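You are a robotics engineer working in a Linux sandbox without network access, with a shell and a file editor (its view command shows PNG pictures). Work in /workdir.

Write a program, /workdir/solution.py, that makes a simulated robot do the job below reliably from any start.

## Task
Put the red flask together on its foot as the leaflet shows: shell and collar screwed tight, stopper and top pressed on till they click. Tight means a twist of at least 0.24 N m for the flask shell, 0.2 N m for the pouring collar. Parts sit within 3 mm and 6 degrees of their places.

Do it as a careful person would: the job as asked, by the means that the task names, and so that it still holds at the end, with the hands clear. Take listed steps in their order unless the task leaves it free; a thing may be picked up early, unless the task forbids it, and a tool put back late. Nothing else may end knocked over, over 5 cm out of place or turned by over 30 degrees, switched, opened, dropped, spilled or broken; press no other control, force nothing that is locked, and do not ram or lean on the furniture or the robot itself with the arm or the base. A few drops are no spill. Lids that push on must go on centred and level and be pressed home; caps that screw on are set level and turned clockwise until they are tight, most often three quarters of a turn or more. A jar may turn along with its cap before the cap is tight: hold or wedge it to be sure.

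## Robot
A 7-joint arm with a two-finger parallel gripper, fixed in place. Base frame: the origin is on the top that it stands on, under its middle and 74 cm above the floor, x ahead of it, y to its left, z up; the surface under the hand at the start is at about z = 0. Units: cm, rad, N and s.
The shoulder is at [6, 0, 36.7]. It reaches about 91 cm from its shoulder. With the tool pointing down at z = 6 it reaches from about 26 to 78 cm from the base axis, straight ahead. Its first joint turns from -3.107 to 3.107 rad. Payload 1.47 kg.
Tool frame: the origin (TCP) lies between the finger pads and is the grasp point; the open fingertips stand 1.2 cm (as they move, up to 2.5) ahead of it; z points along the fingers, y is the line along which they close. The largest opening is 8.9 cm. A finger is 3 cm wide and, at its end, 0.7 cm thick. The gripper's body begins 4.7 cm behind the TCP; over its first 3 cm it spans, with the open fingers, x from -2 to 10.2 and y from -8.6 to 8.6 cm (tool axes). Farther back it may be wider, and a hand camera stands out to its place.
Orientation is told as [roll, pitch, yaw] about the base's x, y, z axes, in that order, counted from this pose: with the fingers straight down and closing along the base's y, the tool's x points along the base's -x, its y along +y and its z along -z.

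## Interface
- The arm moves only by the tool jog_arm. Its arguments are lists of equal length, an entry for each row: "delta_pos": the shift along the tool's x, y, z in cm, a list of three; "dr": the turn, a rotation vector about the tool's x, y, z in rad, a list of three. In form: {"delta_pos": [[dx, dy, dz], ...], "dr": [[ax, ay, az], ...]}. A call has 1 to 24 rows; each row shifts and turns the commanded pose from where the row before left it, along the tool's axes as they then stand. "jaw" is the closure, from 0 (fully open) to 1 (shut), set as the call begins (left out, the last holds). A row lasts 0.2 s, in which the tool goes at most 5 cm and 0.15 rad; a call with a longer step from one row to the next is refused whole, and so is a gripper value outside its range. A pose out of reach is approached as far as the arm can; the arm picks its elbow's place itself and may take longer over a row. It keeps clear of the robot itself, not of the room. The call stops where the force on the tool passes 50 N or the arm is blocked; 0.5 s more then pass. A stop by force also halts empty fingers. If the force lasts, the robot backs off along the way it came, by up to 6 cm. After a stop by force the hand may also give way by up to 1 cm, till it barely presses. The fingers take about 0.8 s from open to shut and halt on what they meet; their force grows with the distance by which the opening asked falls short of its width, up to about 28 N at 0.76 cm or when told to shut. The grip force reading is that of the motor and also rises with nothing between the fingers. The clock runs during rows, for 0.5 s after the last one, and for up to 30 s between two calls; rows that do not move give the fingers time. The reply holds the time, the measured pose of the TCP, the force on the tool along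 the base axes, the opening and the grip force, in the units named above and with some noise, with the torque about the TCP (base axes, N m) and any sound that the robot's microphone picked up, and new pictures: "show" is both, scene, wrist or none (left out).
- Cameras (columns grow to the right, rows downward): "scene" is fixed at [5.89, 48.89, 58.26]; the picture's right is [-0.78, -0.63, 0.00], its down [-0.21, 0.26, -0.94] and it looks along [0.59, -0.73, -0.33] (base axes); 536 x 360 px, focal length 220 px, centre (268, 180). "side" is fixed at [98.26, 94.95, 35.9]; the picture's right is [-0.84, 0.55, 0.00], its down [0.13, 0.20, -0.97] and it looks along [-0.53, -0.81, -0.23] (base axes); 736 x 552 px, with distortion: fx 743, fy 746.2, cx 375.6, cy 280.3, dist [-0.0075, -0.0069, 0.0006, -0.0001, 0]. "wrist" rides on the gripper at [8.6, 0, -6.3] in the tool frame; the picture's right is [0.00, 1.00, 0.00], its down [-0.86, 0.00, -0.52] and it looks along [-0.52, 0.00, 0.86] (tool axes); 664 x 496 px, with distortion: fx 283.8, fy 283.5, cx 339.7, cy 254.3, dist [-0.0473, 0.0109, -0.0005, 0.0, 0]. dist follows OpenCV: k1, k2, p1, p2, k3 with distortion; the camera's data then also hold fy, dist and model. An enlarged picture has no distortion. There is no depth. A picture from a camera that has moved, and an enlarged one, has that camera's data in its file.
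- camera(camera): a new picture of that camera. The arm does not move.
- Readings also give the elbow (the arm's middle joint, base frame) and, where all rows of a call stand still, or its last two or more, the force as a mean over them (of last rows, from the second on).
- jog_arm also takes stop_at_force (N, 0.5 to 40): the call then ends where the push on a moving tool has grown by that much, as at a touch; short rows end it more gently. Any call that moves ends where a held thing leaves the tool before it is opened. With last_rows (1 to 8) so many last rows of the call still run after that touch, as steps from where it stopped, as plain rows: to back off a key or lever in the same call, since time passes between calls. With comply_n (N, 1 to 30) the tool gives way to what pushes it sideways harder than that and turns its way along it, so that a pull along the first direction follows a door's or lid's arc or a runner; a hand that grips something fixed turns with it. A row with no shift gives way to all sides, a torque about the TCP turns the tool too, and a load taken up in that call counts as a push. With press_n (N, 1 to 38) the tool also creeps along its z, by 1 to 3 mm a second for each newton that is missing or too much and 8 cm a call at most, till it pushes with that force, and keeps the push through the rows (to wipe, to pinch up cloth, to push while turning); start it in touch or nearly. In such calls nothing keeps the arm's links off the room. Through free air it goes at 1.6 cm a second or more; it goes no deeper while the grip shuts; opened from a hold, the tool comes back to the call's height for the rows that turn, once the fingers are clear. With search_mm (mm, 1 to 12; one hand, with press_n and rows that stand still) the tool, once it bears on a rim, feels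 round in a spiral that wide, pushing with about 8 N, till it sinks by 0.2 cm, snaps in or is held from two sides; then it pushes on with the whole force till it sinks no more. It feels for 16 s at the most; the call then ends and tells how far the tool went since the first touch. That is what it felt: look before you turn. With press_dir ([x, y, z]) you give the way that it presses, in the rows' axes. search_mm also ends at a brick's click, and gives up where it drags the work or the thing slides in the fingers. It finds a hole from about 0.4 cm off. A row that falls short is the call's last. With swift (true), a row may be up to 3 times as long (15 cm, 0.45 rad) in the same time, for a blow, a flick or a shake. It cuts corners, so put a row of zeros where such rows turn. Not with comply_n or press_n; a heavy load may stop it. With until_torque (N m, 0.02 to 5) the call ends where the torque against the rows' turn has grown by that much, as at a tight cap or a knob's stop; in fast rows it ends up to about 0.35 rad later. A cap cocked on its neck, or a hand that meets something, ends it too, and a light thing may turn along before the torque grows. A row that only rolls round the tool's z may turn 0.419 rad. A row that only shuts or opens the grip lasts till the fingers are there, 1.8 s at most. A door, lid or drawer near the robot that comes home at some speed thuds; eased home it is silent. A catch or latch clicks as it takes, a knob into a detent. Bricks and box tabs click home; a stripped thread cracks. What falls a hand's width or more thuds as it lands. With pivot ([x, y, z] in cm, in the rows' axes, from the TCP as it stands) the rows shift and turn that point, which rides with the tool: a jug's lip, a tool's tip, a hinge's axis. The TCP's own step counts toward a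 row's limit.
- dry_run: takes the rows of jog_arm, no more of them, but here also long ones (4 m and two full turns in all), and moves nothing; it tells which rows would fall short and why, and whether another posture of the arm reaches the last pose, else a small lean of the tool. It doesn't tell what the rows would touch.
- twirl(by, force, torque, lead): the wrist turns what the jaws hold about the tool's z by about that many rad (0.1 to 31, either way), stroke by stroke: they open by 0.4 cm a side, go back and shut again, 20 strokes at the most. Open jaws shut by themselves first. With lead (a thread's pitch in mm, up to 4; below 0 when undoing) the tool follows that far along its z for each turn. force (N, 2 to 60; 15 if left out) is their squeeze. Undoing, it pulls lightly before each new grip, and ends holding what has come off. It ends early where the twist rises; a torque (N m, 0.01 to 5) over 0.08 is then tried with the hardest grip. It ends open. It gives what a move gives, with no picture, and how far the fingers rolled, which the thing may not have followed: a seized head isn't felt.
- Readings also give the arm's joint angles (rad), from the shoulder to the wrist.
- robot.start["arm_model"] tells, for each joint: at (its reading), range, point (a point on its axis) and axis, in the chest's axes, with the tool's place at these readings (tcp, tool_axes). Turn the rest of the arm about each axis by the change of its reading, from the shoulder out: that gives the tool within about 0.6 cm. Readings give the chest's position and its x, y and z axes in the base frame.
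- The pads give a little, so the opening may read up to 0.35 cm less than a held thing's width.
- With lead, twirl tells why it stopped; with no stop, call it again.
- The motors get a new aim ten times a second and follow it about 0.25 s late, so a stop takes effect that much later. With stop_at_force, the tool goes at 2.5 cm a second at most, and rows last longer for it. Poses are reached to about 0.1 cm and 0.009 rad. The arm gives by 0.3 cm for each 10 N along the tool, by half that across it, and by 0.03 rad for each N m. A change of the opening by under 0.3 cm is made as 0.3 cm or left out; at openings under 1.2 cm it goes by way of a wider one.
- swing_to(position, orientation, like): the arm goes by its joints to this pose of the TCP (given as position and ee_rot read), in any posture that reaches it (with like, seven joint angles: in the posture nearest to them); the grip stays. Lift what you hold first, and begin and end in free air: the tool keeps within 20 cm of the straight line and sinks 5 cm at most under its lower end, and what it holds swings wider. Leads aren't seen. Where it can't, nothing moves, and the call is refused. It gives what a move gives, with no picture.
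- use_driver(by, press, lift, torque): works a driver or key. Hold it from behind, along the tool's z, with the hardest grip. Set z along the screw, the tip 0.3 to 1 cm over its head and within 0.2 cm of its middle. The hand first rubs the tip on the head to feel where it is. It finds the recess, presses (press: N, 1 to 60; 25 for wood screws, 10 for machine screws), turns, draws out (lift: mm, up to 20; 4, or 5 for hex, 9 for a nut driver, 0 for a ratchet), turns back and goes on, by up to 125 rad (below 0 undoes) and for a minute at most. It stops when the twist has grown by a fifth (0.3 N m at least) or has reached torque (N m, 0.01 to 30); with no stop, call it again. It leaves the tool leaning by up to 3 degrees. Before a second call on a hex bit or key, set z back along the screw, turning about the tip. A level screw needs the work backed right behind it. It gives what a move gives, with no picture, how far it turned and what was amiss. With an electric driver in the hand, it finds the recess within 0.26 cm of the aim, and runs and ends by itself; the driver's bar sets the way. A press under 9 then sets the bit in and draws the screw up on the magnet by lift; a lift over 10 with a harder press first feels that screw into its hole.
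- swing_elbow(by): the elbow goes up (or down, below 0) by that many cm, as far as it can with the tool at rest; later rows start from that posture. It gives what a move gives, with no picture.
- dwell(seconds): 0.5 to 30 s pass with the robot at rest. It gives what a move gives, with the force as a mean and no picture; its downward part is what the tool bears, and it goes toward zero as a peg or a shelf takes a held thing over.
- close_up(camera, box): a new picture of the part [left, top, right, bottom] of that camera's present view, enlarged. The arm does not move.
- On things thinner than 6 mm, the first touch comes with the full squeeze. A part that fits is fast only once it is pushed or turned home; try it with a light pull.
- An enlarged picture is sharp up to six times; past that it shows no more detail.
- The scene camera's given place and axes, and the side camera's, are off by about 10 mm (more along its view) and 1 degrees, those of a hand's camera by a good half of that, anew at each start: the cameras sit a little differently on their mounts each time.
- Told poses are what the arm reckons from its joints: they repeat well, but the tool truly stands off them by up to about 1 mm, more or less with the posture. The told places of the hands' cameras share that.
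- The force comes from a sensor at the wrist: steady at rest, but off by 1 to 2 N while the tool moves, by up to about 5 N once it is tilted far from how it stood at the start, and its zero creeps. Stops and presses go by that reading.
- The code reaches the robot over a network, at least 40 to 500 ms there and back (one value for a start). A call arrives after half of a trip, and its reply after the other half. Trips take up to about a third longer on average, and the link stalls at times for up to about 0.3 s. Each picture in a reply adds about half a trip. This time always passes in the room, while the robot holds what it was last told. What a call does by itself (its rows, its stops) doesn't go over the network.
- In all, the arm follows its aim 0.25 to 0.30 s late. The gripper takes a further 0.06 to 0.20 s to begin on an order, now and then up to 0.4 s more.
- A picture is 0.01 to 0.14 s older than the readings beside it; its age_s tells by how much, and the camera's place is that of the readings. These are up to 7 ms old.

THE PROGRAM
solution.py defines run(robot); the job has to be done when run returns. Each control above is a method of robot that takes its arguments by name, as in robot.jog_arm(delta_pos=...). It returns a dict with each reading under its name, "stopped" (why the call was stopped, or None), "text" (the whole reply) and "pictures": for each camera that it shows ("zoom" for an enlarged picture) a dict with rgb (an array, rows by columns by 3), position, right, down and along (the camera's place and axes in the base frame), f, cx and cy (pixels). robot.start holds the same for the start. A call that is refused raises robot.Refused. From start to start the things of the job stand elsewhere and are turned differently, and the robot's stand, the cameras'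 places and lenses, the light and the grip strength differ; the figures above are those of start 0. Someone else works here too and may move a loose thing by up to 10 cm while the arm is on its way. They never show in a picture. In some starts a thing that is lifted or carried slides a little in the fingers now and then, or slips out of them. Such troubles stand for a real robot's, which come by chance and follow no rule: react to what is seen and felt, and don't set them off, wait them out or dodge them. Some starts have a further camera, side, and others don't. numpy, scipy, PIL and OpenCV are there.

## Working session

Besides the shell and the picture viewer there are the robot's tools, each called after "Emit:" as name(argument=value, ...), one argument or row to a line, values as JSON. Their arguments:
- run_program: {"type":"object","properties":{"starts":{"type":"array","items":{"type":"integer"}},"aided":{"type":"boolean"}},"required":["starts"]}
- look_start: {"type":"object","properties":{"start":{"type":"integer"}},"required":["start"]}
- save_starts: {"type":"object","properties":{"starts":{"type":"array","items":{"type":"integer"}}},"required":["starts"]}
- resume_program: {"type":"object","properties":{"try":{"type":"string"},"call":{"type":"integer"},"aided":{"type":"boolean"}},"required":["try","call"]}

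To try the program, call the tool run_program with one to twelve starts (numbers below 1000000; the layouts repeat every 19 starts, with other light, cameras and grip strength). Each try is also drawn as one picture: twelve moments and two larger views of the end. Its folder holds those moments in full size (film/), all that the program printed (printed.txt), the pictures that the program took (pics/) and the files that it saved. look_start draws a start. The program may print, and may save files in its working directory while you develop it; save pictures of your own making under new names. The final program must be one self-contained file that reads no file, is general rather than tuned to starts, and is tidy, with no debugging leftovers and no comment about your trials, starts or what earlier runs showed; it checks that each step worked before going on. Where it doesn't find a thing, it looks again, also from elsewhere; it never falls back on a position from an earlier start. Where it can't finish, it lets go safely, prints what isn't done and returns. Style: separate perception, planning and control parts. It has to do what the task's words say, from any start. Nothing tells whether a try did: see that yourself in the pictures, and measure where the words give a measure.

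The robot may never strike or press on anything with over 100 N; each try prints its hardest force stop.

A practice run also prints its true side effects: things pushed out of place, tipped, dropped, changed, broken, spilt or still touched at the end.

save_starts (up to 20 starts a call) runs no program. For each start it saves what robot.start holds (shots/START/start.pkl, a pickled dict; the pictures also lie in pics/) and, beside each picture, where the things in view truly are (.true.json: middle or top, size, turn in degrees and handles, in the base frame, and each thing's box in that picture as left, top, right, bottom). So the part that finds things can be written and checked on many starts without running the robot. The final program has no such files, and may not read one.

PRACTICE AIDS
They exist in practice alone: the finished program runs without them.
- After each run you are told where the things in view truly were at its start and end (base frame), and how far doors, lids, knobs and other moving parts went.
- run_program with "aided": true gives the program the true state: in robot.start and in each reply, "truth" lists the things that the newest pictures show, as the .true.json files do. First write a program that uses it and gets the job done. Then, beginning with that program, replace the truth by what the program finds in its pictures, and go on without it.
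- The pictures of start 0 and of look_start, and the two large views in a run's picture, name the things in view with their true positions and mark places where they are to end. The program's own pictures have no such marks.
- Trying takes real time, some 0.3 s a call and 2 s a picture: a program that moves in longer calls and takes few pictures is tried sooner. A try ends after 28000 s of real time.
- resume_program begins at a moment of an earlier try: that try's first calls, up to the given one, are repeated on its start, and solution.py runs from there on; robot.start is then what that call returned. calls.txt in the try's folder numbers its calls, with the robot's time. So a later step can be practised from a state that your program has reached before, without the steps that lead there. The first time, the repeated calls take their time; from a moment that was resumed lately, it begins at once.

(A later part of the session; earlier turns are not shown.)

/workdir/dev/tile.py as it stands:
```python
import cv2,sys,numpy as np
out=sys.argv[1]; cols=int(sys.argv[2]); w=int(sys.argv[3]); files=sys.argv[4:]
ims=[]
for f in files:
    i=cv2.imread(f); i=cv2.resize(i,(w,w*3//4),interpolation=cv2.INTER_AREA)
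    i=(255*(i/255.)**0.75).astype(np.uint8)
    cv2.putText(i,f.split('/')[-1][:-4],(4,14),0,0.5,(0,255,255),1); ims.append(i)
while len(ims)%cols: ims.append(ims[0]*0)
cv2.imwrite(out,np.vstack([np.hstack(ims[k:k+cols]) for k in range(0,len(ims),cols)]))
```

```bash
cd /workdir && cat src/b_shapes.py src/b_shapes2.py src/c_perception.py
```

```text
# ======================================================================================
# Shapes
# ======================================================================================

@dataclass(frozen=True)
class Pose:
    """Where a turned part is: the middle of its underside, and its axis from there to its top."""
    base: np.ndarray
    axis: np.ndarray = field(default_factory=Z.copy)

    def at(self, height):
        return self.base + height * self.axis

    def moved(self, shift, rotation=np.eye(3), pivot=np.zeros(3)):
        return Pose(pivot + rotation @ (self.base - pivot) + shift, rotation @ self.axis)

    @property
    def tilt(self):
        return angle_between(self.axis, Z)


class Lathe:
    """A turned part. The outline is its half section as (radius, height), counter-clockwise."""
    CELL = 0.02

    def __init__(self, name, outline, rings):
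        self.name = name
        self.outline = np.array(outline, float)
        self.rings = np.array(rings, float)
        self.radius, self.height = self.outline.max(0)
        self.squash = np.zeros((3, 3))
        sides = np.diff(self.outline, axis=0)
        self.bends = [(corner, sides[k:k + 2]) for k, corner in enumerate(outline[1:-1])
                      if corner not in rings and sides[k:k + 2, 1].max() > 0]
        corners = np.round(self.outline / self.CELL).astype(np.int32) + [0, 2]
        solid = np.zeros(corners.max(0)[::-1] + 3, np.uint8)
        cv2.fillPoly(solid, [corners], 1)
        self.solid = cv2.erode(solid, np.ones((5, 5), np.uint8)) > 0

    def squeezed(self, direction, width):
        """The same part, pressed oval to this width along a direction."""
        oval = copy(self)
        oval.squash = np.outer(direction, direction) * max(1 - width / 2 / self.radius, 0)
        return oval

    def hull(self, pose, margin=0.0):
        """Points round both ends of the part, a margin outside it."""
        first = unit(np.cross(pose.axis, [0.3, 0.5, 0.1]))
        a = np.arange(16)[:, None] * np.pi / 8
        rim = (self.radius + margin) * (np.cos(a) * first + np.sin(a) * np.cross(pose.axis, first))
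        return np.concatenate([pose.at(0) + rim, pose.at(self.height) + rim])

    def rests(self):
        """The poses in which the part lies still on a flat top, with its middle over the origin."""
        heights, radii = np.nonzero(self.solid)
        centroid = np.array([0, (np.average(heights, weights=radii) - 2) * self.CELL])
        corners = np.vstack([self.outline, self.outline * [-1, 1]])
        corners = corners[ConvexHull(corners).vertices]
        for a, b in zip(corners, np.roll(corners, -1, axis=0)):
            across, up = side = unit(b - a)
            length = (b - a) @ side
            if up >= 0 and length > 0.5 and -0.15 < (centroid - a) @ side < length + 0.15:
                yield Pose(np.array([-up * self.height / 2, 0, a @ [up, -across]]), np.array([up, 0, across]))

    def contains(self, pose, points):
        offset = points - pose.base
        z = offset @ pose.axis
        r = np.sqrt(np.maximum(np.einsum('...i,...i', offset, offset) - z * z, 0))
        rows, columns = self.solid.shape
        return self.solid[np.clip(z / self.CELL + 2.5, 0, rows - 1).astype(int),
                          np.minimum(r / self.CELL + 0.5, columns - 1).astype(int)]

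    def hides(self, pose, points, eye):
        """Which of the points this part covers, seen from the eye."""
        reach = np.hypot(self.radius, self.height / 2)
        rays = unit(eye - points)
        nearest = np.einsum('ni,ni->n', pose.at(self.height / 2) - points, rays)
        steps = np.maximum(nearest[:, None] + np.arange(-reach, reach, 0.09), 0)
        return self.contains(pose, points[:, None] + steps[..., None] * rays[:, None]).any(1)

    def edges(self, pose, eye, spacing):
        """Points on the rings and side contours that the eye sees, and the edge's way at each."""
        eye_z = (eye - pose.base) @ pose.axis
        outward = eye - pose.at(eye_z) + 1e-6 * np.array([0.3, 0.5, 0.7])
        eye_r = np.linalg.norm(outward)
        side = unit(np.cross(pose.axis, outward))
        frame = np.array([np.cross(side, pose.axis), side, pose.axis])
        points, ways = [], []

        def ring(r, z, shown=lambda cosine: cosine > -2):
            count = max(12, int(2 * np.pi * r / spacing))
            a = (np.arange(count) + 0.5) * 2 * np.pi / count
            a = a[shown(np.cos(a))]
            points.append(np.stack([r * np.cos(a), r * np.sin(a), np.full(len(a), z)], 1))
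            ways.append(np.stack([-np.sin(a), np.cos(a), np.zeros(len(a))], 1))

        for r, z in self.rings:
            ring(r, z)
        for (r, z), slopes in self.bends:
            ring(r, z, lambda cosine: np.logical_xor(
                *[dz * (eye_r * cosine - r) > dr * (eye_z - z) for dr, dz in slopes]))
        for (r0, z0), (r1, z1) in zip(self.outline, self.outline[1:]):
            count = int(np.hypot(r1 - r0, z1 - z0) / spacing + 0.3)
            if z1 - z0 < 0.05 or count == 0:
                continue
            cosine = (r0 + (r1 - r0) / (z1 - z0) * (eye_z - z0)) / eye_r
            if abs(cosine) >= 1:
                continue
            for sine in np.sqrt(1 - cosine ** 2) * np.array([1, -1]):
                a, b = np.array([[r0 * cosine, r0 * sine, z0], [r1 * cosine, r1 * sine, z1]])
                points.append(a + np.outer((np.arange(count) + 0.5) / count, b - a))
                ways.append(np.tile(unit(b - a), (count, 1)))
        points, ways = pose.base + np.concatenate(points) @ frame, np.concatenate(ways) @ frame
        seen = ~self.hides(pose, points, eye)
        return (points - (points - pose.base) @ self.squash)[seen], ways[seen]


FOOT = Lathe('foot',
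             [(0, 0), (4.05, 0), (4.05, 0.8), (3.37, 1.0), (3.37, 2.07), (3.25, 2.2), (3.04, 2.2),
              (3.04, 0.5), (2.7, 0.5), (2.7, 1.1), (2.5, 1.1), (2.35, 0.95), (2.35, 0.5), (0, 0.5)],
             [(3.37, 2.07), (3.25, 2.2), (3.04, 2.2), (2.7, 1.1), (2.5, 1.1), (2.35, 0.95),
              (2.35, 0.5)])
CUSHION = Lathe('cushion',
                [(0, 0), (2.2, 0), (2.29, 0.1), (2.29, 1.8), (2.1, 1.8), (1.94, 1.65), (1.94, 0.5),
                 (0, 0.5)],
                [(2.29, 0.1), (2.29, 1.8), (2.1, 1.8), (1.94, 1.65), (1.94, 0.5)])
LINER = Lathe('liner',
              [(0, 0), (1.77, 0), (1.85, 1.5), (2.37, 1.5), (2.66, 2.1), (2.79, 2.8), (2.79, 10.3),
               (2.61, 11.3), (2.15, 12.2), (1.7, 12.2), (1.7, 13.55), (1.55, 13.7), (1.3, 13.7),
               (1.3, 9), (0, 9)],
              [(1.77, 0), (2.15, 12.2), (1.7, 13.55), (1.55, 13.7), (1.3, 13.7)])
SEAL = Lathe('seal',
             [(1.75, 0.1), (1.85, 0), (2.25, 0), (2.25, 0.6), (1.85, 0.6), (1.75, 0.5)],
             [(1.75, 0.1), (2.25, 0), (2.25, 0.6), (1.85, 0.6)])
SHELL = Lathe('shell',
              [(3.4, 0), (3.67, 0), (3.67, 10.8), (2.68, 13.2), (2.14, 13.2), (2.14, 14.69),
               (2.04, 14.8), (1.76, 14.8), (1.76, 12.8), (3.4, 10.4)],
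              [(3.67, 0), (3.67, 10.8), (2.68, 13.2), (2.14, 14.69), (2.04, 14.8), (1.76, 14.8)]
              + [(3.69, z) for z in (2.3, 4.8, 8.85, 9.2)])
COLLAR = Lathe('collar',
               [(2.2, 0), (3.0, 0), (3.0, 0.4), (2.55, 0.4), (2.55, 1.9), (2.45, 2.0), (1.9, 2.0),
                (1.9, 2.6), (1.55, 2.6), (1.35, 2.4), (1.35, 1.6), (2.2, 1.6)],
               [(3.0, 0), (3.0, 0.4), (2.55, 1.9), (2.45, 2.0), (1.9, 2.0), (1.9, 2.6), (1.55, 2.6),
                (1.35, 2.4)])
STOPPER = Lathe('stopper',
                [(0, 0), (1.1, 0), (1.29, 0.2), (1.29, 2.0), (1.7, 2.0), (1.7, 3.4), (1.5, 3.6),
                 (0, 3.6)],
                [(1.29, 0.2), (1.7, 2.0), (1.7, 3.4), (1.5, 3.6)])
TOP = Lathe('top',
            [(2.7, 0), (2.96, 0), (2.96, 4.6), (2.76, 4.8), (0, 4.8), (0, 4.5), (2.7, 4.5)],
            [(2.7, 0), (2.96, 0), (2.96, 4.6), (2.76, 4.8), (2.7, 4.5)])
RUBBER, SCREWED, LATCHED = (CUSHION, SEAL), (SHELL, COLLAR), (STOPPER, TOP)

BOARD_HALF_LENGTH, BOARD_HALF_WIDTH, BOARD_THICKNESS = 34.0, 14.0, 2.4
FOOT_FLOOR = CUSHION_FLOOR = 0.5
PEG_LUG_HEIGHT = 1.0


@dataclass(frozen=True)
class Handling:
    """How a part is held and where it goes. Heights on the flask count from the foot's underside."""
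    width: float   # of the part, where the fingers take it
    tips: float    # height of the fingertips over its underside
    give: float    # how much narrower than the part the fingers are asked to close
    onto: Lathe    # the part that centres it
    rest: float    # highest that its underside lies when it has been set on properly
    seat: float    # height of its underside when it is home


# In the order of the leaflet's steps.
HANDLING = {
    CUSHION: Handling(width=4.58, tips=0.95, give=0.28, onto=FOOT, rest=1.0, seat=0.5),
    LINER: Handling(width=5.58, tips=7.8, give=0.58, onto=CUSHION, rest=1.3, seat=1.0),
    SEAL: Handling(width=4.5, tips=-0.6, give=0.09, onto=LINER, rest=14.9, seat=13.2),
    SHELL: Handling(width=4.28, tips=13.35, give=9.0, onto=FOOT, rest=2.15, seat=1.0),
    COLLAR: Handling(width=5.1, tips=0.7, give=9.0, onto=SHELL, rest=15.4, seat=14.2),
    STOPPER: Handling(width=3.4, tips=1.95, give=9.0, onto=COLLAR, rest=15.4, seat=14.9),
    TOP: Handling(width=5.92, tips=1.8, give=9.0, onto=STOPPER, rest=15.2, seat=14.7),
}
TWIST = {SHELL: 0.36, COLLAR: 0.31}   # half as much again as the task calls tight


# ======================================================================================
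# Perception
# ======================================================================================

SURE, LIKELY, ABSENT = 0.53, 0.41, 0.3   # how well a picture's edges support a part's pose


def finger_reach(opening):
    """How far the fingertips stand ahead of the TCP."""
    return float(np.interp(opening, [0, 2, 3.4, 4.6, 5.3, 6, 7.4, 8.9],
                           [2.41, 2.52, 2.46, 2.35, 2.24, 2.12, 1.76, 1.22]))


class Mount:
    """How the wrist camera sits off its told place: a shift and a turn, in the tool's axes."""

    def __init__(self):
        self.error = np.zeros(6)


class View:
    """A wrist picture, without distortion, and the hand that took it."""

    def __init__(self, picture, tcp, tool, opening, mount):
        self.tcp, self.tool, self.opening, self.mount = tcp, tool, opening, mount
        self.told_eye = np.array(picture['position'], float)
        self.told_axes = np.array([picture['right'], picture['down'], picture['along']], float).T
        self.focal = np.array([picture['f'], picture.get('fy', picture['f'])], float)
        self.centre = np.array([picture['cx'], picture['cy']], float) - 0.5
        self.rgb = np.ascontiguousarray(picture['rgb'], np.uint8)
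        if picture.get('dist') is not None:
            lens = np.diag([*self.focal, 1.0])
            lens[:2, 2] = self.centre
            self.rgb = cv2.undistort(self.rgb, lens, np.array(picture['dist'], float))
        self.size = np.array(self.rgb.shape[1::-1])
        self.tones = np.log(self.rgb.astype(np.float32) + 40)

    def camera(self, error=None):
        """The camera's place and axes."""
        error = self.mount.error if error is None else error
        return self.told_eye + self.tool @ error[:3], turn(self.tool @ error[3:]) @ self.told_axes

    @property
    def eye(self):
        return self.camera()[0]

    def project(self, points, error=None):
        eye, axes = self.camera(error)
        local = (points - eye) @ axes
        return self.centre + self.focal * local[..., :2] / np.maximum(local[..., 2:], 0.1)

    def scale(self, point):
        """Pixels to the cm at a point."""
        eye, axes = self.camera()
        return self.focal[0] / max((point - eye) @ axes[:, 2], 1.0)

    def behind_fingers(self, points):
        eye, points = (self.eye - self.tcp) @ self.tool, (points - self.tcp) @ self.tool
        rays = points - eye + 1e-9
        half, tip = self.opening / 2, finger_reach(self.opening)
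        hidden = np.zeros(len(points), bool)
        for box in ([[-1.6, half - 0.03, -8], [1.6, half + 1.0, tip + 0.15]],
                    [[-1.9, half + 0.3, -8], [1.9, half + 4.0, tip - 3.2]],
                    [[-3.1, 0, -8], [3.1, 3.6, -4.6]]):
            for side in (1, -1):
                hits = (np.array(box)[:, None] * [1, side, 1] - eye) / rays
                enter, leave = hits.min(0).max(1), hits.max(0).min(1)
                hidden |= (enter < leave) & (enter < 1.02)
        return hidden

    def shows(self, points, others=()):
        """Which points lie in the picture, covered neither by the fingers nor by the others."""
        pixels = self.project(points)
        shown = ((pixels > 3) & (pixels < self.size - 4)).all(1) & ~self.behind_fingers(points)
        for shape, pose in others:
            shown[shown] = ~shape.hides(pose, points[shown], self.eye)
        return shown

    def normals(self, points, ways):
        along = unit(self.project(points + 0.01 * ways) - self.project(points))
        return along[:, ::-1] * [1, -1]

    def contrast(self, pixels, normals, reach, length):
        """Edge strength at each whole pixel within reach of the pixels, along their normals."""
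        across = np.arange(-reach - 4, reach + 5)[None, :, None, None] * normals[:, None, None]
        along = np.linspace(-length / 2, length / 2, 9)[:, None] * (normals[:, ::-1] * [1, -1])[:, None, None]
        grid = (pixels[:, None, None] + across + along).astype(np.float32)
        strips = cv2.remap(self.tones, grid.reshape(len(pixels), -1, 2), None, cv2.INTER_LINEAR,
                           borderMode=cv2.BORDER_REPLICATE).reshape(*grid.shape[:3], 3)
        slope = ndimage.gaussian_filter1d(strips, 1.0, axis=1, order=1)[:, 4:-4]
        mean = np.linalg.norm(slope.mean(2), axis=-1)
        scatter = np.linalg.norm(slope.std(2), axis=-1)
        return mean, mean / (mean + 0.006 + 0.7 * scatter)

    @cached_property
    def votes(self):
        """For each of 12 edge directions, a map of how well the picture has such an edge."""
        smooth = cv2.GaussianBlur(self.tones, (0, 0), 0.9)
        dx, dy = (cv2.Sobel(smooth, cv2.CV_32F, *order) / 8 for order in ((1, 0), (0, 1)))
        xx, xy, yy = (cv2.GaussianBlur((a * b).sum(2), (0, 0), 0.8)
                      for a, b in ((dx, dx), (dx, dy), (dy, dy)))
        strength = np.sqrt(np.hypot(xx - yy, 2 * xy))
        direction = np.arctan2(2 * xy, xx - yy)
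        crest = np.minimum(1, 1.15 * strength / (cv2.dilate(strength, np.ones((5, 5))) + 1e-6))
        strength = crest * strength ** 2 / (strength ** 2 + 0.015 ** 2)
        maps = [strength * np.exp(4 * (np.cos(direction - k * np.pi / 6) - 1)) for k in range(12)]
        return (np.array(maps) - np.mean(maps, 0)) * self.open_sight

    @cached_property
    def open_sight(self):
        """Mask of the pixels that show the room and not the fingers."""
        eye, axes = self.camera()
        u, v = np.meshgrid(*[np.arange(2, size, 4) for size in self.size])
        rays = np.stack([*((np.stack([u, v], -1) - self.centre) / self.focal).T, np.ones(u.T.shape)]).T
        mask = ~self.behind_fingers(eye + 50 * rays.reshape(-1, 3) @ axes.T).reshape(u.shape)
        mask = cv2.resize(mask.astype(np.float32), tuple(self.size), interpolation=cv2.INTER_NEAREST)
        return cv2.erode(mask, np.ones((5, 5)), borderType=cv2.BORDER_CONSTANT, borderValue=0)


class EdgeProbe:
    """The picture's edges across a part's expected edges."""

    def __init__(self, view, shape, pose, reach, others=(), spacing=0.2):
        self.view = view
        points, ways = shape.edges(pose, view.eye, spacing)
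        shown = view.shows(points, others)
        self.points, self.share = points[shown], shown.mean()
        self.scale = view.scale(pose.at(shape.height * 0.7))
        self.reach = int(reach * self.scale) + 3
        self.pixels = view.project(self.points)
        self.normals = view.normals(self.points, ways[shown])
        if len(self.points):
            self.strength, self.clarity = view.contrast(self.pixels, self.normals, self.reach,
                                                        max(6, 0.2 * self.scale))

    def offsets(self, points, error=None):
        """How far the expected edges move across themselves if their points move to these."""
        return np.einsum('ni,ni->n', self.view.project(points, error) - self.pixels, self.normals)

    def crests(self):
        """Offset and clarity of the edges across each expected one; clarity is 0 elsewhere."""
        before, here, after = self.strength[:, :-2], self.strength[:, 1:-1], self.strength[:, 2:]
        fraction = (after - before) / (2 * np.maximum(2 * here - before - after, 1e-9))
        clarity = self.clarity[:, 1:-1] * ((here > before) & (here >= after))
        return np.arange(1 - self.reach, self.reach) + np.clip(fraction, -0.5, 0.5), clarity ** 2

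    def match(self, expected, tolerance):
        """Offset of the best edge near each expected offset, and its weight; tolerance in cm."""
        offset, clarity = self.crests()
        width = np.hypot(tolerance * self.scale, 0.7)
        merit = clarity * np.exp(-0.5 * ((offset - np.reshape(expected, (-1, 1))) / width) ** 2)
        best = np.arange(len(merit)), merit.argmax(1)
        return offset[best], merit[best]

    def merit(self, expected, tolerance):
        """Summed edge evidence for each column of expected offsets."""
        _, clarity = self.crests()
        width = np.hypot(tolerance * self.scale, 0.7)
        taps = np.arange(-int(3 * width), int(3 * width) + 1)
        spread = np.exp(ndimage.grey_dilation(np.log(clarity + 1e-4), mode='constant', cval=-9,
                                              structure=-0.5 * (taps[None] / width) ** 2))
        index = np.clip(np.round(expected).astype(int) + self.reach - 1, 0, spread.shape[1] - 1)
        return np.take_along_axis(spread, index, 1).sum(0)


@dataclass
class Fit:
    """A pose, and the share of the part's expected edges that the picture bears out there."""
    pose: Pose
    support: float = 0.0
    edge_points: int = 1

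    @property
    def evidence(self):
        """Of two well supported poses, the one that explains more edges has more of this."""
        return (self.support - LIKELY) * self.edge_points


def runs_across(normals):
    """Marks the edges that run across most others. A straight line in the room doesn't match them."""
    doubled = (normals @ [1, 1j]) ** 2
    alignment = (doubled * doubled.mean().conjugate()).real
    return alignment <= max(0, np.quantile(alignment, 0.05))


def best_of(fits):
    return max(fits, key=lambda fit: fit.support)


def level_slides(span, depth=0.15):
    return [(X, span), (Y, span), (Z, depth)]


class Fitter:
    """Moves a part's model onto its edges in a view.

    slides and tilts are (direction, span) pairs: the ways in which the part may lie off the
    guessed pose, and by how much. Tilts are about the part's middle.
    """

    def __init__(self, view, shape, guess, slides, tilts, others):
        self.view, self.shape, self.guess, self.others = view, shape, guess, others
        self.motions = np.array([[*way, 0, 0, 0] for way, _ in slides]
                                + [[0, 0, 0, *way] for way, _ in tilts])
        self.spans = np.array([span for _, span in (*slides, *tilts)], float)
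        self.levers = np.array([1] * len(slides) + [max(shape.height / 2, shape.radius)] * len(tilts))

    def posed(self, amounts):
        motion = amounts @ self.motions
        return self.guess.moved(motion[:3], turn(motion[3:]), self.guess.at(self.shape.height / 2))

    def probe(self, amounts, reach, spacing):
        """The edges round a pose, and how each motion shifts the expected ones."""
        pose = self.posed(amounts)
        probe = EdgeProbe(self.view, self.shape, pose, reach, self.others, spacing)
        arms = probe.points - pose.at(self.shape.height / 2)
        return probe, 100 * np.array([probe.offsets(probe.points + 0.01 * (m[:3] + np.cross(m[3:], arms)))
                                      for m in self.motions]).T

    def starts(self, count):
        """The guess and the best distinct nodes of a grid over the spans, each with its doubt."""
        here, reaches, pitch = np.zeros(len(self.spans)), self.spans * self.levers, 0.05
        probe, slopes = self.probe(here, np.linalg.norm(reaches) + 0.1, 0.35)
        if len(probe.points) < 10:
            return
        yield here, 0.08
        while np.prod(2 * np.floor(reaches / pitch) + 1) > 20000:
            pitch *= 1.15
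        grid = np.array(np.meshgrid(*[np.arange(-n, n + 1) for n in np.floor(reaches / pitch)]))
        grid = grid.reshape(len(here), -1) * pitch / self.levers[:, None]
        expected = slopes @ grid
        merit = probe.merit(expected, 0.6 * pitch)
        for _ in range(count):
            best = merit.argmax()
            yield grid[:, best], pitch
            merit[np.abs(expected - expected[:, [best]]).mean(0) < 0.8 * pitch * probe.scale] = 0

    def refine(self, amounts, doubt):
        for tolerances in ((doubt, doubt, 0.6 * doubt), (0.04, 0.03, 0.02, 0.02)):
            probe, slopes = self.probe(amounts, 3 * tolerances[0], 0.18)
            if len(probe.points) < 10:
                return Fit(self.guess)
            step, stiffness = np.zeros(len(amounts)), np.diag(0.01 / self.spans ** 2)
            for tolerance in tolerances:
                offset, weight = probe.match(slopes @ step, tolerance)
                weighted = slopes.T * weight / (probe.scale ** 2 + 400)
                step = np.linalg.solve(stiffness + weighted @ slopes, weighted @ offset - stiffness @ amounts)
            amounts = amounts + step
        merit = probe.match(slopes @ step, 0.025)[1]
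        support = min(merit.mean(), 1.6 * merit[runs_across(probe.normals)].mean())
        return Fit(self.posed(amounts), float(support * min(1.0, 3 * probe.share)), len(probe.points))


def fit_pose(view, shape, guess, slides, tilts=(), others=()):
    fitter = Fitter(view, shape, guess, slides, tilts, others)
    return best_of([Fit(guess)] + [fitter.refine(*start) for start in fitter.starts(4)])


def seems_gone(view, shape, pose, others):
    """Whether the view shows a part's place well, but not the part."""
    probe = EdgeProbe(view, shape, pose, 0.1, others)
    return (probe.share > 0.7
            and fit_pose(view, shape, pose, level_slides(0.6), others=others).support < LIKELY)


class Sighting:
    """The foot's edges as one view shows them."""

    def __init__(self, view, pose):
        self.probe = EdgeProbe(view, FOOT, pose, 0.1)
        self.points = self.probe.points - pose.base
        self.offset, weight = self.probe.match(0, 0.03)
        self.weight = np.sqrt(weight / weight.sum()) / self.probe.scale

    def misfit(self, base, error):
        return self.weight * (self.probe.offsets(base + self.points, error) - self.offset)


def calibrate(mount, sightings, base):
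    """Work out how the camera sits from sightings of the foot.

    base is roughly where the foot stands, and exactly how high. Returns the foot's pose.
    """
    def misfits(unknowns):
        return [sighting.misfit(base + [*unknowns[6:], 0], unknowns[:6]) for sighting in sightings]

    doubt = np.array([0.6, 0.6, 0.6, 0.01, 0.01, 0.01, 5, 5])
    unknowns = least_squares(lambda u: np.concatenate([*misfits(u), 0.01 * u / doubt]),
                             np.zeros(8), x_scale=doubt).x
    mount.error = unknowns[:6]
    return Pose(base + [*unknowns[6:], 0])


def direction_bins(normals):
    return np.round(np.arctan2(normals[..., 1], normals[..., 0]) * 12 / np.pi).astype(int) % 12


def sweep(view, shape, pose, shifts):
    """Edge score of a part, and the share of it in sight, at each level shift from a pose."""
    eye, axes = view.camera()
    local = (pose.at(shape.height / 2) - eye) @ axes
    if local[2] < 5 or (np.abs(local[:2]) - 9 > local[2] * view.size / 2 / view.focal).any():
        return np.zeros((2, len(shifts)))
    points, ways = shape.edges(pose, eye, 0.35 + 0.1 * shape.radius)
    normals = view.normals(points, ways)
    x, y, z = np.float32((points - eye) @ axes).T[:, :, None] + np.float32(shifts @ axes).T[:, None]
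    z = np.maximum(z, 1)
    u = np.clip(x / z * view.focal[0] + (view.centre[0] + 0.5), 0, view.size[0] - 1).astype(int)
    v = np.clip(y / z * view.focal[1] + (view.centre[1] + 0.5), 0, view.size[1] - 1).astype(int)
    seen, votes = view.open_sight[v, u], view.votes[direction_bins(normals)[:, None], v, u]
    whole, across = (votes[chosen].mean(0) / np.maximum(seen[chosen].mean(0), 0.6)
                     for chosen in (slice(None), runs_across(normals)))
    return np.array([np.minimum(whole, 1.6 * across), seen.mean(0)])


def search(views, shape, pose, span, slack, count):
    """The best places for a part within span of a pose, level with it, as a list of fits.

    slack is how far the views may disagree about a place.
    """
    cell, side = 0.2, 30
    tiles = int(np.ceil(2 * span / (cell * side)))
    ticks = (np.arange(side) - (side - 1) / 2) * cell
    shifts = np.array([(x, y, 0) for x in ticks for y in ticks])
    middles = (np.arange(tiles) - (tiles - 1) / 2) * cell * side
    total, weight = np.zeros((2, tiles * side, tiles * side))
    for view in views:
        score, share = np.block([[sweep(view, shape, pose.moved([x, y, 0]), shifts)
                                  .reshape(2, side, side) for y in middles] for x in middles])
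        score = ndimage.maximum_filter(score, 2 * int(slack / cell) + 1)
        total += ndimage.uniform_filter(score, 2 * int(slack / cell / 2) + 1) * share
        weight += share
    total /= weight + 0.15 * (len(views) - 1) + 1e-3
    fits = []
    for _ in range(count):
        i, j = np.unravel_index(total.argmax(), total.shape)
        shift = (np.array([i, j]) - (tiles * side - 1) / 2) * cell
        fits.append(Fit(pose.moved([*shift, 0]), float(total[i, j])))
        total[max(i - 12, 0):i + 13, max(j - 12, 0):j + 13] = -1
    return fits


def board_direction(views, middle):
    """The level direction across the board, away from the robot, from its long edges."""
    def score(angle):
        back, along = heading(angle), heading(angle + np.pi / 2)
        total = 0
        for side in (-1, 1):
            across = side * BOARD_HALF_WIDTH + np.arange(-2, 2, 0.15)
            points = middle + across[:, None, None] * back + np.arange(-30, 31)[:, None] * along
            for view in views:
                normals = view.normals(points.reshape(-1, 3), along).reshape(*points.shape[:2], 2)
                u, v = np.clip(view.project(points) + 0.5, 0, view.size - 1).astype(int).T
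                total += view.votes[direction_bins(normals).T, v, u].sum(0).max()
        return total

    back = heading(max(np.radians(np.arange(180)), key=score))
    return back if back @ middle > 0 else -back


class Eyes:
    """Takes wrist pictures and measures parts in them."""

    def __init__(self, robot, arm):
        self.robot, self.arm, self.mount = robot, arm, Mount()
        first = self._view(robot.start['pictures']['wrist'])
        self.offset = first.tool.T @ (first.told_eye - first.tcp)
        self.axes = first.tool.T @ first.told_axes
        self.focal, self.centre, self.size = first.focal, first.centre, first.size

    def _view(self, picture):
        return View(picture, self.arm.tcp, self.arm.tool, self.arm.opening, self.mount)

    def wide(self):
        return self._view(self.robot.camera(camera='wrist')['pictures']['wrist'])

    def close_up(self, shape, pose, margin):
        """An enlarged view of a part's place, or a wide one if that lies outside the picture."""
        points = (shape.hull(pose, margin) - self.arm.tcp) @ self.arm.tool
        local = (points - self.offset - self.mount.error[:3]) @ turn(self.mount.error[3:]) @ self.axes
        pixels = self.centre + self.focal * local[:, :2] / np.maximum(local[:, 2:], 1)
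        low, high = (np.clip(edge, 0, self.size - 1) for edge in (pixels.min(0), pixels.max(0)))
        if (high - low).min() < 5:
            return self.wide()
        half = np.maximum((high - low) / 2, self.size / 12)
        middle = np.clip((low + high) / 2, half, self.size - 1 - half)
        box = [int(edge) for edge in (*(middle - half), *(middle + half))]
        return self._view(self.robot.close_up(camera='wrist', box=box)['pictures']['zoom'])

    def examine(self, shape, guesses, slides, tilts=(), others=()):
        """The best fit in a close-up. Later guesses are tried only while none is sure."""
        view = self.close_up(shape, guesses[0], max(span for _, span in slides) + 0.4)
        best = Fit(guesses[0])
        for guess in guesses:
            if best.support < SURE:
                best = best_of([best, fit_pose(view, shape, guess, slides, tilts, others)])
        return best
```

```bash
cd /workdir && ls runs/050_start9 runs/050_start9/pics | head -100; cat runs/050_start9/calls.txt | cut -c1-220 | tail -90; cat dev/hooks.py | head -80
```

```text
runs/050_start9:
calls.txt
film
film.png
fit_061_007.jpg
fit_061_008.jpg
fit_061_009.jpg
fit_061_010.jpg
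fit_061_011.jpg
fit_061_012.jpg
fit_121_020.jpg
fit_121_021.jpg
fit_121_022.jpg
fit_121_023.jpg
fit_121_024.jpg
fit_121_025.jpg
fit_121_026.jpg
fit_121_027.jpg
fit_121_028.jpg
fit_121_029.jpg
fit_121_030.jpg
fit_121_031.jpg
fit_121_032.jpg
fit_121_033.jpg
fit_135_034.jpg
fit_137_035.jpg
fit_139_036.jpg
fit_141_037.jpg
fit_143_038.jpg
fit_145_039.jpg
fit_171_040.jpg
fits.pkl
log.txt
pics
printed.txt
solution.py
states.pkl

runs/050_start9/pics:
361_zoom.json
361_zoom.png
363_wrist.json
363_wrist.png
379_wrist.json
379_wrist.png
381_wrist.json
381_wrist.png
383_wrist.json
383_wrist.png
385_zoom.json
385_zoom.png
386_zoom.json
386_zoom.png
402_wrist.json
402_wrist.png
404_wrist.json
404_wrist.png
406_wrist.json
406_wrist.png
408_zoom.json
408_zoom.png
409_zoom.json
409_zoom.png
412_wrist.json
412_wrist.png
414_zoom.json
414_zoom.png
419_zoom.json
419_zoom.png
424_zoom.json
424_zoom.png
425_wrist.json
425_wrist.png
427_zoom.json
427_zoom.png
433_wrist.json
433_wrist.png
435_wrist.json
435_wrist.png
437_wrist.json
437_wrist.png
440_zoom.json
440_zoom.png
441_zoom.json
441_zoom.png
444_wrist.json
444_wrist.png
446_zoom.json
446_zoom.png
449_zoom.json
449_zoom.png
455_zoom.json
455_zoom.png
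456_wrist.json
456_wrist.png
458_zoom.json
458_zoom.png
464_zoom.json
464_zoom.png
489_zoom.json
422 705.6 s jog_arm
423 706.5 s jog_arm
424 707.3 s jog_arm
425 708.2 s jog_arm
426 709.8 s jog_arm
427 710.7 s jog_arm
428 711.5 s jog_arm
429 712.4 s jog_arm
430 713.3 s jog_arm
431 714.1 s jog_arm
432 715.0 s jog_arm
433 716.4 s jog_arm
434 717.3 s jog_arm
435 718.2 s jog_arm
436 719.1 s jog_arm
437 720.9 s jog_arm
438 721.9 s jog_arm
439 722.8 s jog_arm
440 723.6 s jog_arm
441 723.8 s close_up
442 728.0 s jog_arm
443 729.1 s jog_arm
444 730.4 s jog_arm
445 735.9 s jog_arm
446 737.0 s jog_arm
447 737.1 s camera
448 739.5 s jog_arm
449 739.6 s camera
450 742.0 s jog_arm
451 742.1 s camera
452 751.7 s jog_arm
453 753.8 s jog_arm
454 755.1 s swing_elbow
455 755.2 s close_up
456 759.7 s jog_arm
457 759.9 s close_up
458 762.2 s jog_arm
459 762.4 s close_up
460 765.2 s jog_arm
461 765.4 s close_up
462 768.0 s jog_arm
463 768.2 s close_up
464 770.0 s jog_arm
465 770.2 s close_up
466 772.7 s jog_arm
467 774.2 s jog_arm
468 775.3 s dwell
469 778.7 s jog_arm
470 779.5 s jog_arm
471 780.4 s jog_arm
472 781.3 s jog_arm
473 782.9 s jog_arm
474 783.8 s jog_arm
475 784.6 s jog_arm
476 785.5 s jog_arm
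477 786.3 s jog_arm
478 787.2 s jog_arm
479 788.1 s jog_arm
480 788.9 s jog_arm
481 789.8 s jog_arm
482 790.6 s jog_arm
483 791.5 s jog_arm
484 792.9 s jog_arm
485 793.8 s jog_arm
486 794.7 s jog_arm
487 796.7 s jog_arm
488 797.9 s jog_arm
489 798.7 s jog_arm
490 799.6 s jog_arm
491 799.7 s close_up
492 801.0 s jog_arm
493 802.1 s dwell
494 804.3 s jog_arm
495 805.2 s jog_arm
496 806.0 s jog_arm
497 806.9 s jog_arm
498 807.8 s jog_arm
499 808.6 s jog_arm
500 809.5 s jog_arm
501 810.4 s jog_arm
502 811.2 s jog_arm
503 812.1 s jog_arm
504 812.9 s jog_arm
505 813.8 s jog_arm
506 814.7 s jog_arm
507 816.5 s jog_arm
508 817.3 s jog_arm
509 818.6 s jog_arm
510 819.4 s jog_arm
511 819.6 s close_up


# ---------------------------------------------------------------- dev hooks (not in the final file)
import time as _time, pickle as _pickle, traceback as _tb
_TRUE={'foot':'flask foot','cushion':'rubber cushion','liner':'glass liner','seal':'neck seal','shell':'flask shell','collar':'pouring collar','stopper':'flask stopper','top':'flask top'}
class _Spy:
    def __init__(s,robot):
        s.r=robot; s.start=robot.start; s.Refused=robot.Refused; s.n=0; s.f=open('log.txt','w'); s.truth={}; s.clock=0; s.job=None; s.states={}
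    def log(s,*a): print(*a,file=s.f,flush=True)
    def __getattr__(s,name):
        fn=getattr(s.r,name)
        def call(**kw):
            if s.job and s.job.bench.flask:
                b=s.job.bench; P=lambda d:{k.name:(v.base.tolist(),v.axis.tolist()) for k,v in d.items()}; h=s.job.arm.held
                s.states[s.n]=dict(flask=P(b.flask),loose=P(b.loose),lost=[x.name for x in b.lost],fell=[x.name for x in b.fell],peg=None if b.peg is None else b.peg.tolist(),back=b.back.tolist(),mount=s.job.scout.eyes.mount.error.tolist(),to_do=[x.name for x in s.job.to_do],held=P({h[0]:h[1]}) if h else {})
            s.n+=1
            try: r=fn(**kw)
            except s.Refused as e: s.log(s.n,name,'REFUSED',e,str(kw)[:300]); raise
            for t in r.get('truth',[]):
                old=s.truth.get(t['name']); s.truth[t['name']]=t
                cur=_TRUE[s.job.to_do[0].name] if s.job and s.job.to_do else ''
                if old and t['name']!=cur and np.linalg.norm(np.subtract(old['centre'],t['centre']))>0.5: s.log('   TRUEMOVE',t['name'],old['centre'],t['centre'],t.get('tilt'),'during',cur)
            k={a:b for a,b in kw.items() if a not in('delta_pos','dr','camera')}
            if 'delta_pos' in kw: k['n']=len(kw['delta_pos'])
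            k=' '.join(f'{a}={np.round(b,2).tolist() if not isinstance(b,str) else b}' for a,b in k.items())
            if 'position' in r and 'ee_rot' in r:
                s.clock=r['clock']
                extra=[l[:110] for l in r['text'].split('\n') if l.split(':')[0] not in('clock','position','ee_rot','ft_force','wrist_torque','width','gripper_force','joint angles','elbow','chest position','chest axes',"joints allow a turn about the tool's z of",'truth','mean force')]
                extra=['TOUCH' if 'changed by as much' in l else l for l in extra]
                s.log(f"{s.n} {name[:5]} {k} t={r['clock']} p={r['position']} e={r['ee_rot']} F={r['ft_force']} Tz={r['wrist_torque'][2]} w={r['width']} g={r['gripper_force']} j={np.round(r['joint angles'],1).tolist()} el={np.round(r['elbow']).astype(int).tolist()}".replace(', ',','),*extra)
            elif name=='dry_run': s.log(s.n,name,r['text'][:200].replace('\n',' | '))
            return r
        return call
_run=run
def run(robot):
    global fit_pose,search,seems_gone
    spy=_Spy(robot); fit0=fit_pose; search0=search; gone0=seems_gone; fits=[]; t0=_time.process_time(); quiet=[]
    def fit_pose(v,shape,pose,slides,tilts=(),others=()):
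        f=fit0(v,shape,pose,slides,tilts,others)
        t=spy.truth.get(_TRUE.get(shape.name)); mid=f.pose.at(shape.height/2)
        err='' if not t else 'err %s tilt %s'%(np.round(mid-t['centre'],2).tolist(),t['tilt'])
        if quiet:
            spy.log(f'   GLANCE@{spy.n} {shape.name} {f.support:.2f} scale {v.scale(mid):.1f} {err}'); return f
        spy.log(f'   FIT@{spy.n} {shape.name} {f.support:.2f} ev {f.evidence:.0f} base {np.round(f.pose.base,2).tolist()} axis {np.round(f.pose.axis,3).tolist()} moved {np.round(v.tool.T@(f.pose.base-pose.base),2).tolist()} {err}')
        if f.support<0.53 or not t or np.linalg.norm(mid-t['centre'])>0.3 or f.pose.tilt>0.1:
            im=v.rgb.copy(); P,_=shape.edges(f.pose,v.eye,0.3); P=P[v.shows(P,others)]
            for u in v.project(P): cv2.circle(im,(int(u[0]*16),int(u[1]*16)),20,(0,255,0) if f.support>0.5 else (255,0,255),-1,cv2.LINE_AA,4)
            cv2.putText(im,f'{spy.n} {shape.name} {f.support:.2f}',(5,30),0,1,(0,0,255),2)
            cv2.imwrite(f'fit_{spy.n:03d}_{len(fits):03d}.jpg',im[...,::-1],[1,80])
        fits.append(dict(n=spy.n,shape=shape.name,support=f.support,guess=(pose.base,pose.axis),pose=(f.pose.base,f.pose.axis),slides=slides,tilts=tilts,others=[(a.name,b.base,b.axis) for a,b in others],tcp=v.tcp,tool=v.tool,w=v.opening,error=v.mount.error.copy(),eye=v.told_eye,focal=v.focal,centre=v.centre,truth=t))
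        return f
    def seems_gone(*a):
        quiet.append(1)
        try: return gone0(*a)
        finally: quiet.pop()
    def wrap_(fn,name):
        def w(self,*a,**k):
            if isinstance(self,Job): spy.job=self
            spy.log('==',name,*[getattr(x,'name','') for x in a],f'(call {spy.n})')
            try: r=fn(self,*a,**k)
            except (Mishap,Stuck) as e: spy.log('!!',name,repr(e)); raise
            if name=='survey': spy.log('   MOUNT',np.round(self.eyes.mount.error,3),'foot',self.bench.middle,'back',self.bench.back)
            if name in('check_seat','fasten'): spy.log('   ->',name,r)
            if name=='likely_places': spy.log('   PLACES',[(*np.round(p.base,1).tolist(),*np.round(p.axis,1).tolist()) for p in r])
            return r
        return w
    for cls in (Job,Scout,Carrier,Fastener):
        for name in ('prepare','survey','pick','set_on','fasten','check_seat','locate','likely_places','find_on_flask','rescue','review','put_down','let_go','unscrew','draw_seal_clear'):
            if hasattr(cls,name): setattr(cls,name,wrap_(getattr(cls,name),name))
    if '_trouble' in globals(): _trouble(spy)
    try: _run(spy)
    finally: _pickle.dump(spy.states,open('states.pkl','wb')); _pickle.dump(fits,open('fits.pkl','wb')); spy.log('cpu',_time.process_time()-t0)
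```

```bash
cd /workdir && grep -n -E "FIT@1(21|35|37|39|41|43|45|71)|==|!!|->" runs/050_start9/log.txt | cut -c1-210 | tail -50; python3 dev/tile.py /tmp/t.png 3 420 runs/050_start9/fit_121_020.jpg runs/050_start9/fit_121_026.jpg runs/050_start9/fit_121_033.jpg runs/050_start9/fit_135_034.jpg runs/050_start9/fit_145_039.jpg runs/050_start9/fit_171_040.jpg
```

```text
20:== likely_places seal    (call 19)
25:== rescue seal (call 22)
26:== draw_seal_clear (call 22)
39:== locate seal (call 34)
44:== likely_places seal    (call 41)
49:== pick seal (call 44)
67:== set_on seal (call 59)
75:!! set_on Mishap('it is not seen in the fingers')
76:== let_go (call 61)
80:== locate seal (call 64)
85:== likely_places seal    (call 71)
90:== pick seal (call 74)
108:== set_on seal (call 89)
117:== fasten seal  (call 97)
141:   -> fasten True
142:== check_seat seal (call 119)
145:   FIT@121 seal 0.26 ev -24 base [48.73, 4.86, 15.83] axis [-0.051, 0.041, 0.998] moved [0.33, -0.21, -0.14] err [-0.29, 0.28, -2.77] tilt 15
146:   FIT@121 seal 0.27 ev -23 base [49.27, 4.36, 16.94] axis [0.003, -0.062, 0.998] moved [-0.35, -0.16, -0.11] err [0.27, -0.25, -1.66] tilt 15
147:   FIT@121 seal 0.28 ev -22 base [49.05, 4.57, 16.29] axis [0.135, -0.322, 0.937] moved [-0.16, -0.25, -0.59] err [0.09, -0.13, -2.33] tilt 15
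148:   FIT@121 seal 0.26 ev -21 base [48.61, 4.79, 15.46] axis [0.276, -0.131, 0.952] moved [0.28, -0.33, 0.24] err [-0.3, 0.15, -3.16] tilt 15
149:   FIT@121 seal 0.27 ev -17 base [48.62, 4.72, 15.56] axis [0.245, 0.157, 0.957] moved [0.29, -0.31, 0.14] err [-0.31, 0.17, -3.05] tilt 15
150:   FIT@121 seal 0.26 ev -18 base [48.7, 4.69, 15.54] axis [-0.006, 0.278, 0.961] moved [0.28, -0.29, 0.16] err [-0.3, 0.17, -3.07] tilt 15
151:   FIT@121 seal 0.26 ev -26 base [48.83, 4.73, 15.78] axis [-0.175, 0.155, 0.972] moved [0.24, -0.25, -0.08] err [-0.22, 0.18, -2.83] tilt 15
152:   FIT@121 seal 0.26 ev -24 base [48.81, 4.77, 15.73] axis [-0.162, -0.013, 0.987] moved [0.23, -0.3, -0.03] err [-0.24, 0.17, -2.88] tilt 15
153:   FIT@121 seal 0.28 ev -25 base [48.87, 4.7, 16.93] axis [0.072, -0.249, 0.966] moved [0.11, -0.26, -0.09] err [-0.1, 0.02, -1.68] tilt 15
154:   FIT@121 seal 0.28 ev -24 base [48.89, 4.68, 16.85] axis [0.092, -0.256, 0.962] moved [0.07, -0.18, -0.01] err [-0.08, 0.01, -1.76] tilt 15
155:   FIT@121 seal 0.22 ev -34 base [48.94, 4.53, 16.72] axis [0.142, 0.001, 0.99] moved [-0.02, -0.19, 0.12] err [-0.02, -0.07, -1.88] tilt 15
156:   FIT@121 seal 0.20 ev -41 base [48.71, 4.92, 16.67] axis [-0.09, 0.33, 0.94] moved [0.5, -0.1, 0.17] err [-0.32, 0.42, -1.95] tilt 15
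157:   FIT@121 seal 0.21 ev -42 base [48.82, 5.01, 16.8] axis [-0.268, 0.203, 0.942] moved [0.5, -0.04, 0.04] err [-0.26, 0.47, -1.81] tilt 15
158:   FIT@121 seal 0.21 ev -32 base [49.03, 4.79, 17.36] axis [-0.17, -0.057, 0.984] moved [0.14, -0.1, -0.51] err [-0.02, 0.17, -1.25] tilt 15
159:!! check_seat Mishap('it is no longer seen on the flask')
160:== let_go (call 121)
164:== locate seal (call 123)
170:== likely_places seal    (call 131)
175:   FIT@135 seal 0.28 ev -31 base [61.28, 23.56, 0.6] axis [-0.003, 0.064, 0.998] moved [-0.61, 0.46, 1.89] err [12.18, 19.08, -15.5] tilt 13
177:   FIT@137 seal 0.16 ev -55 base [31.15, -17.78, 3.09] axis [-0.015, -0.104, 0.994] moved [1.95, -0.67, 0.4] err [-17.96, -22.31, -13.01] tilt 13
179:   FIT@139 seal 0.18 ev -52 base [41.73, -0.01, 3.85] axis [-0.131, 0.066, 0.989] moved [-1.49, -0.61, -0.36] err [-7.41, -4.49, -12.25] tilt 13
181:   FIT@141 seal 0.16 ev -52 base [26.37, -7.16, 2.23] axis [-0.063, -0.085, 0.994] moved [-0.48, -0.12, 0.26] err [-22.75, -11.68, -13.87] tilt 13
183:   FIT@143 seal 0.17 ev -49 base [37.5, 0.81, 0.87] axis [0.031, 0.021, 0.999] moved [0.95, -1.05, 0.21] err [-11.59, -3.69, -15.23] tilt 13
184:== find_on_flask seal (call 143)
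186:   FIT@145 seal 0.74 ev 61 base [49.14, 4.63, 16.14] axis [-0.174, -0.137, 0.975] moved [-0.12, -0.09, -0.45] err [-0.01, 0.09, 0.04] tilt 13
187:== fasten seal  (call 145)
212:   -> fasten True
213:== check_seat seal (call 169)
215:   FIT@171 seal 0.68 ev 44 base [48.97, 4.78, 15.95] axis [0.095, -0.093, 0.991] moved [-0.1, -0.1, -0.26] err [-0.0, 0.06, 0.05] tilt 8
216:   -> check_seat False
217:== fasten seal  (call 171)
236:   -> fasten True
237:== check_seat seal (call 189)
240:   -> check_seat True
```

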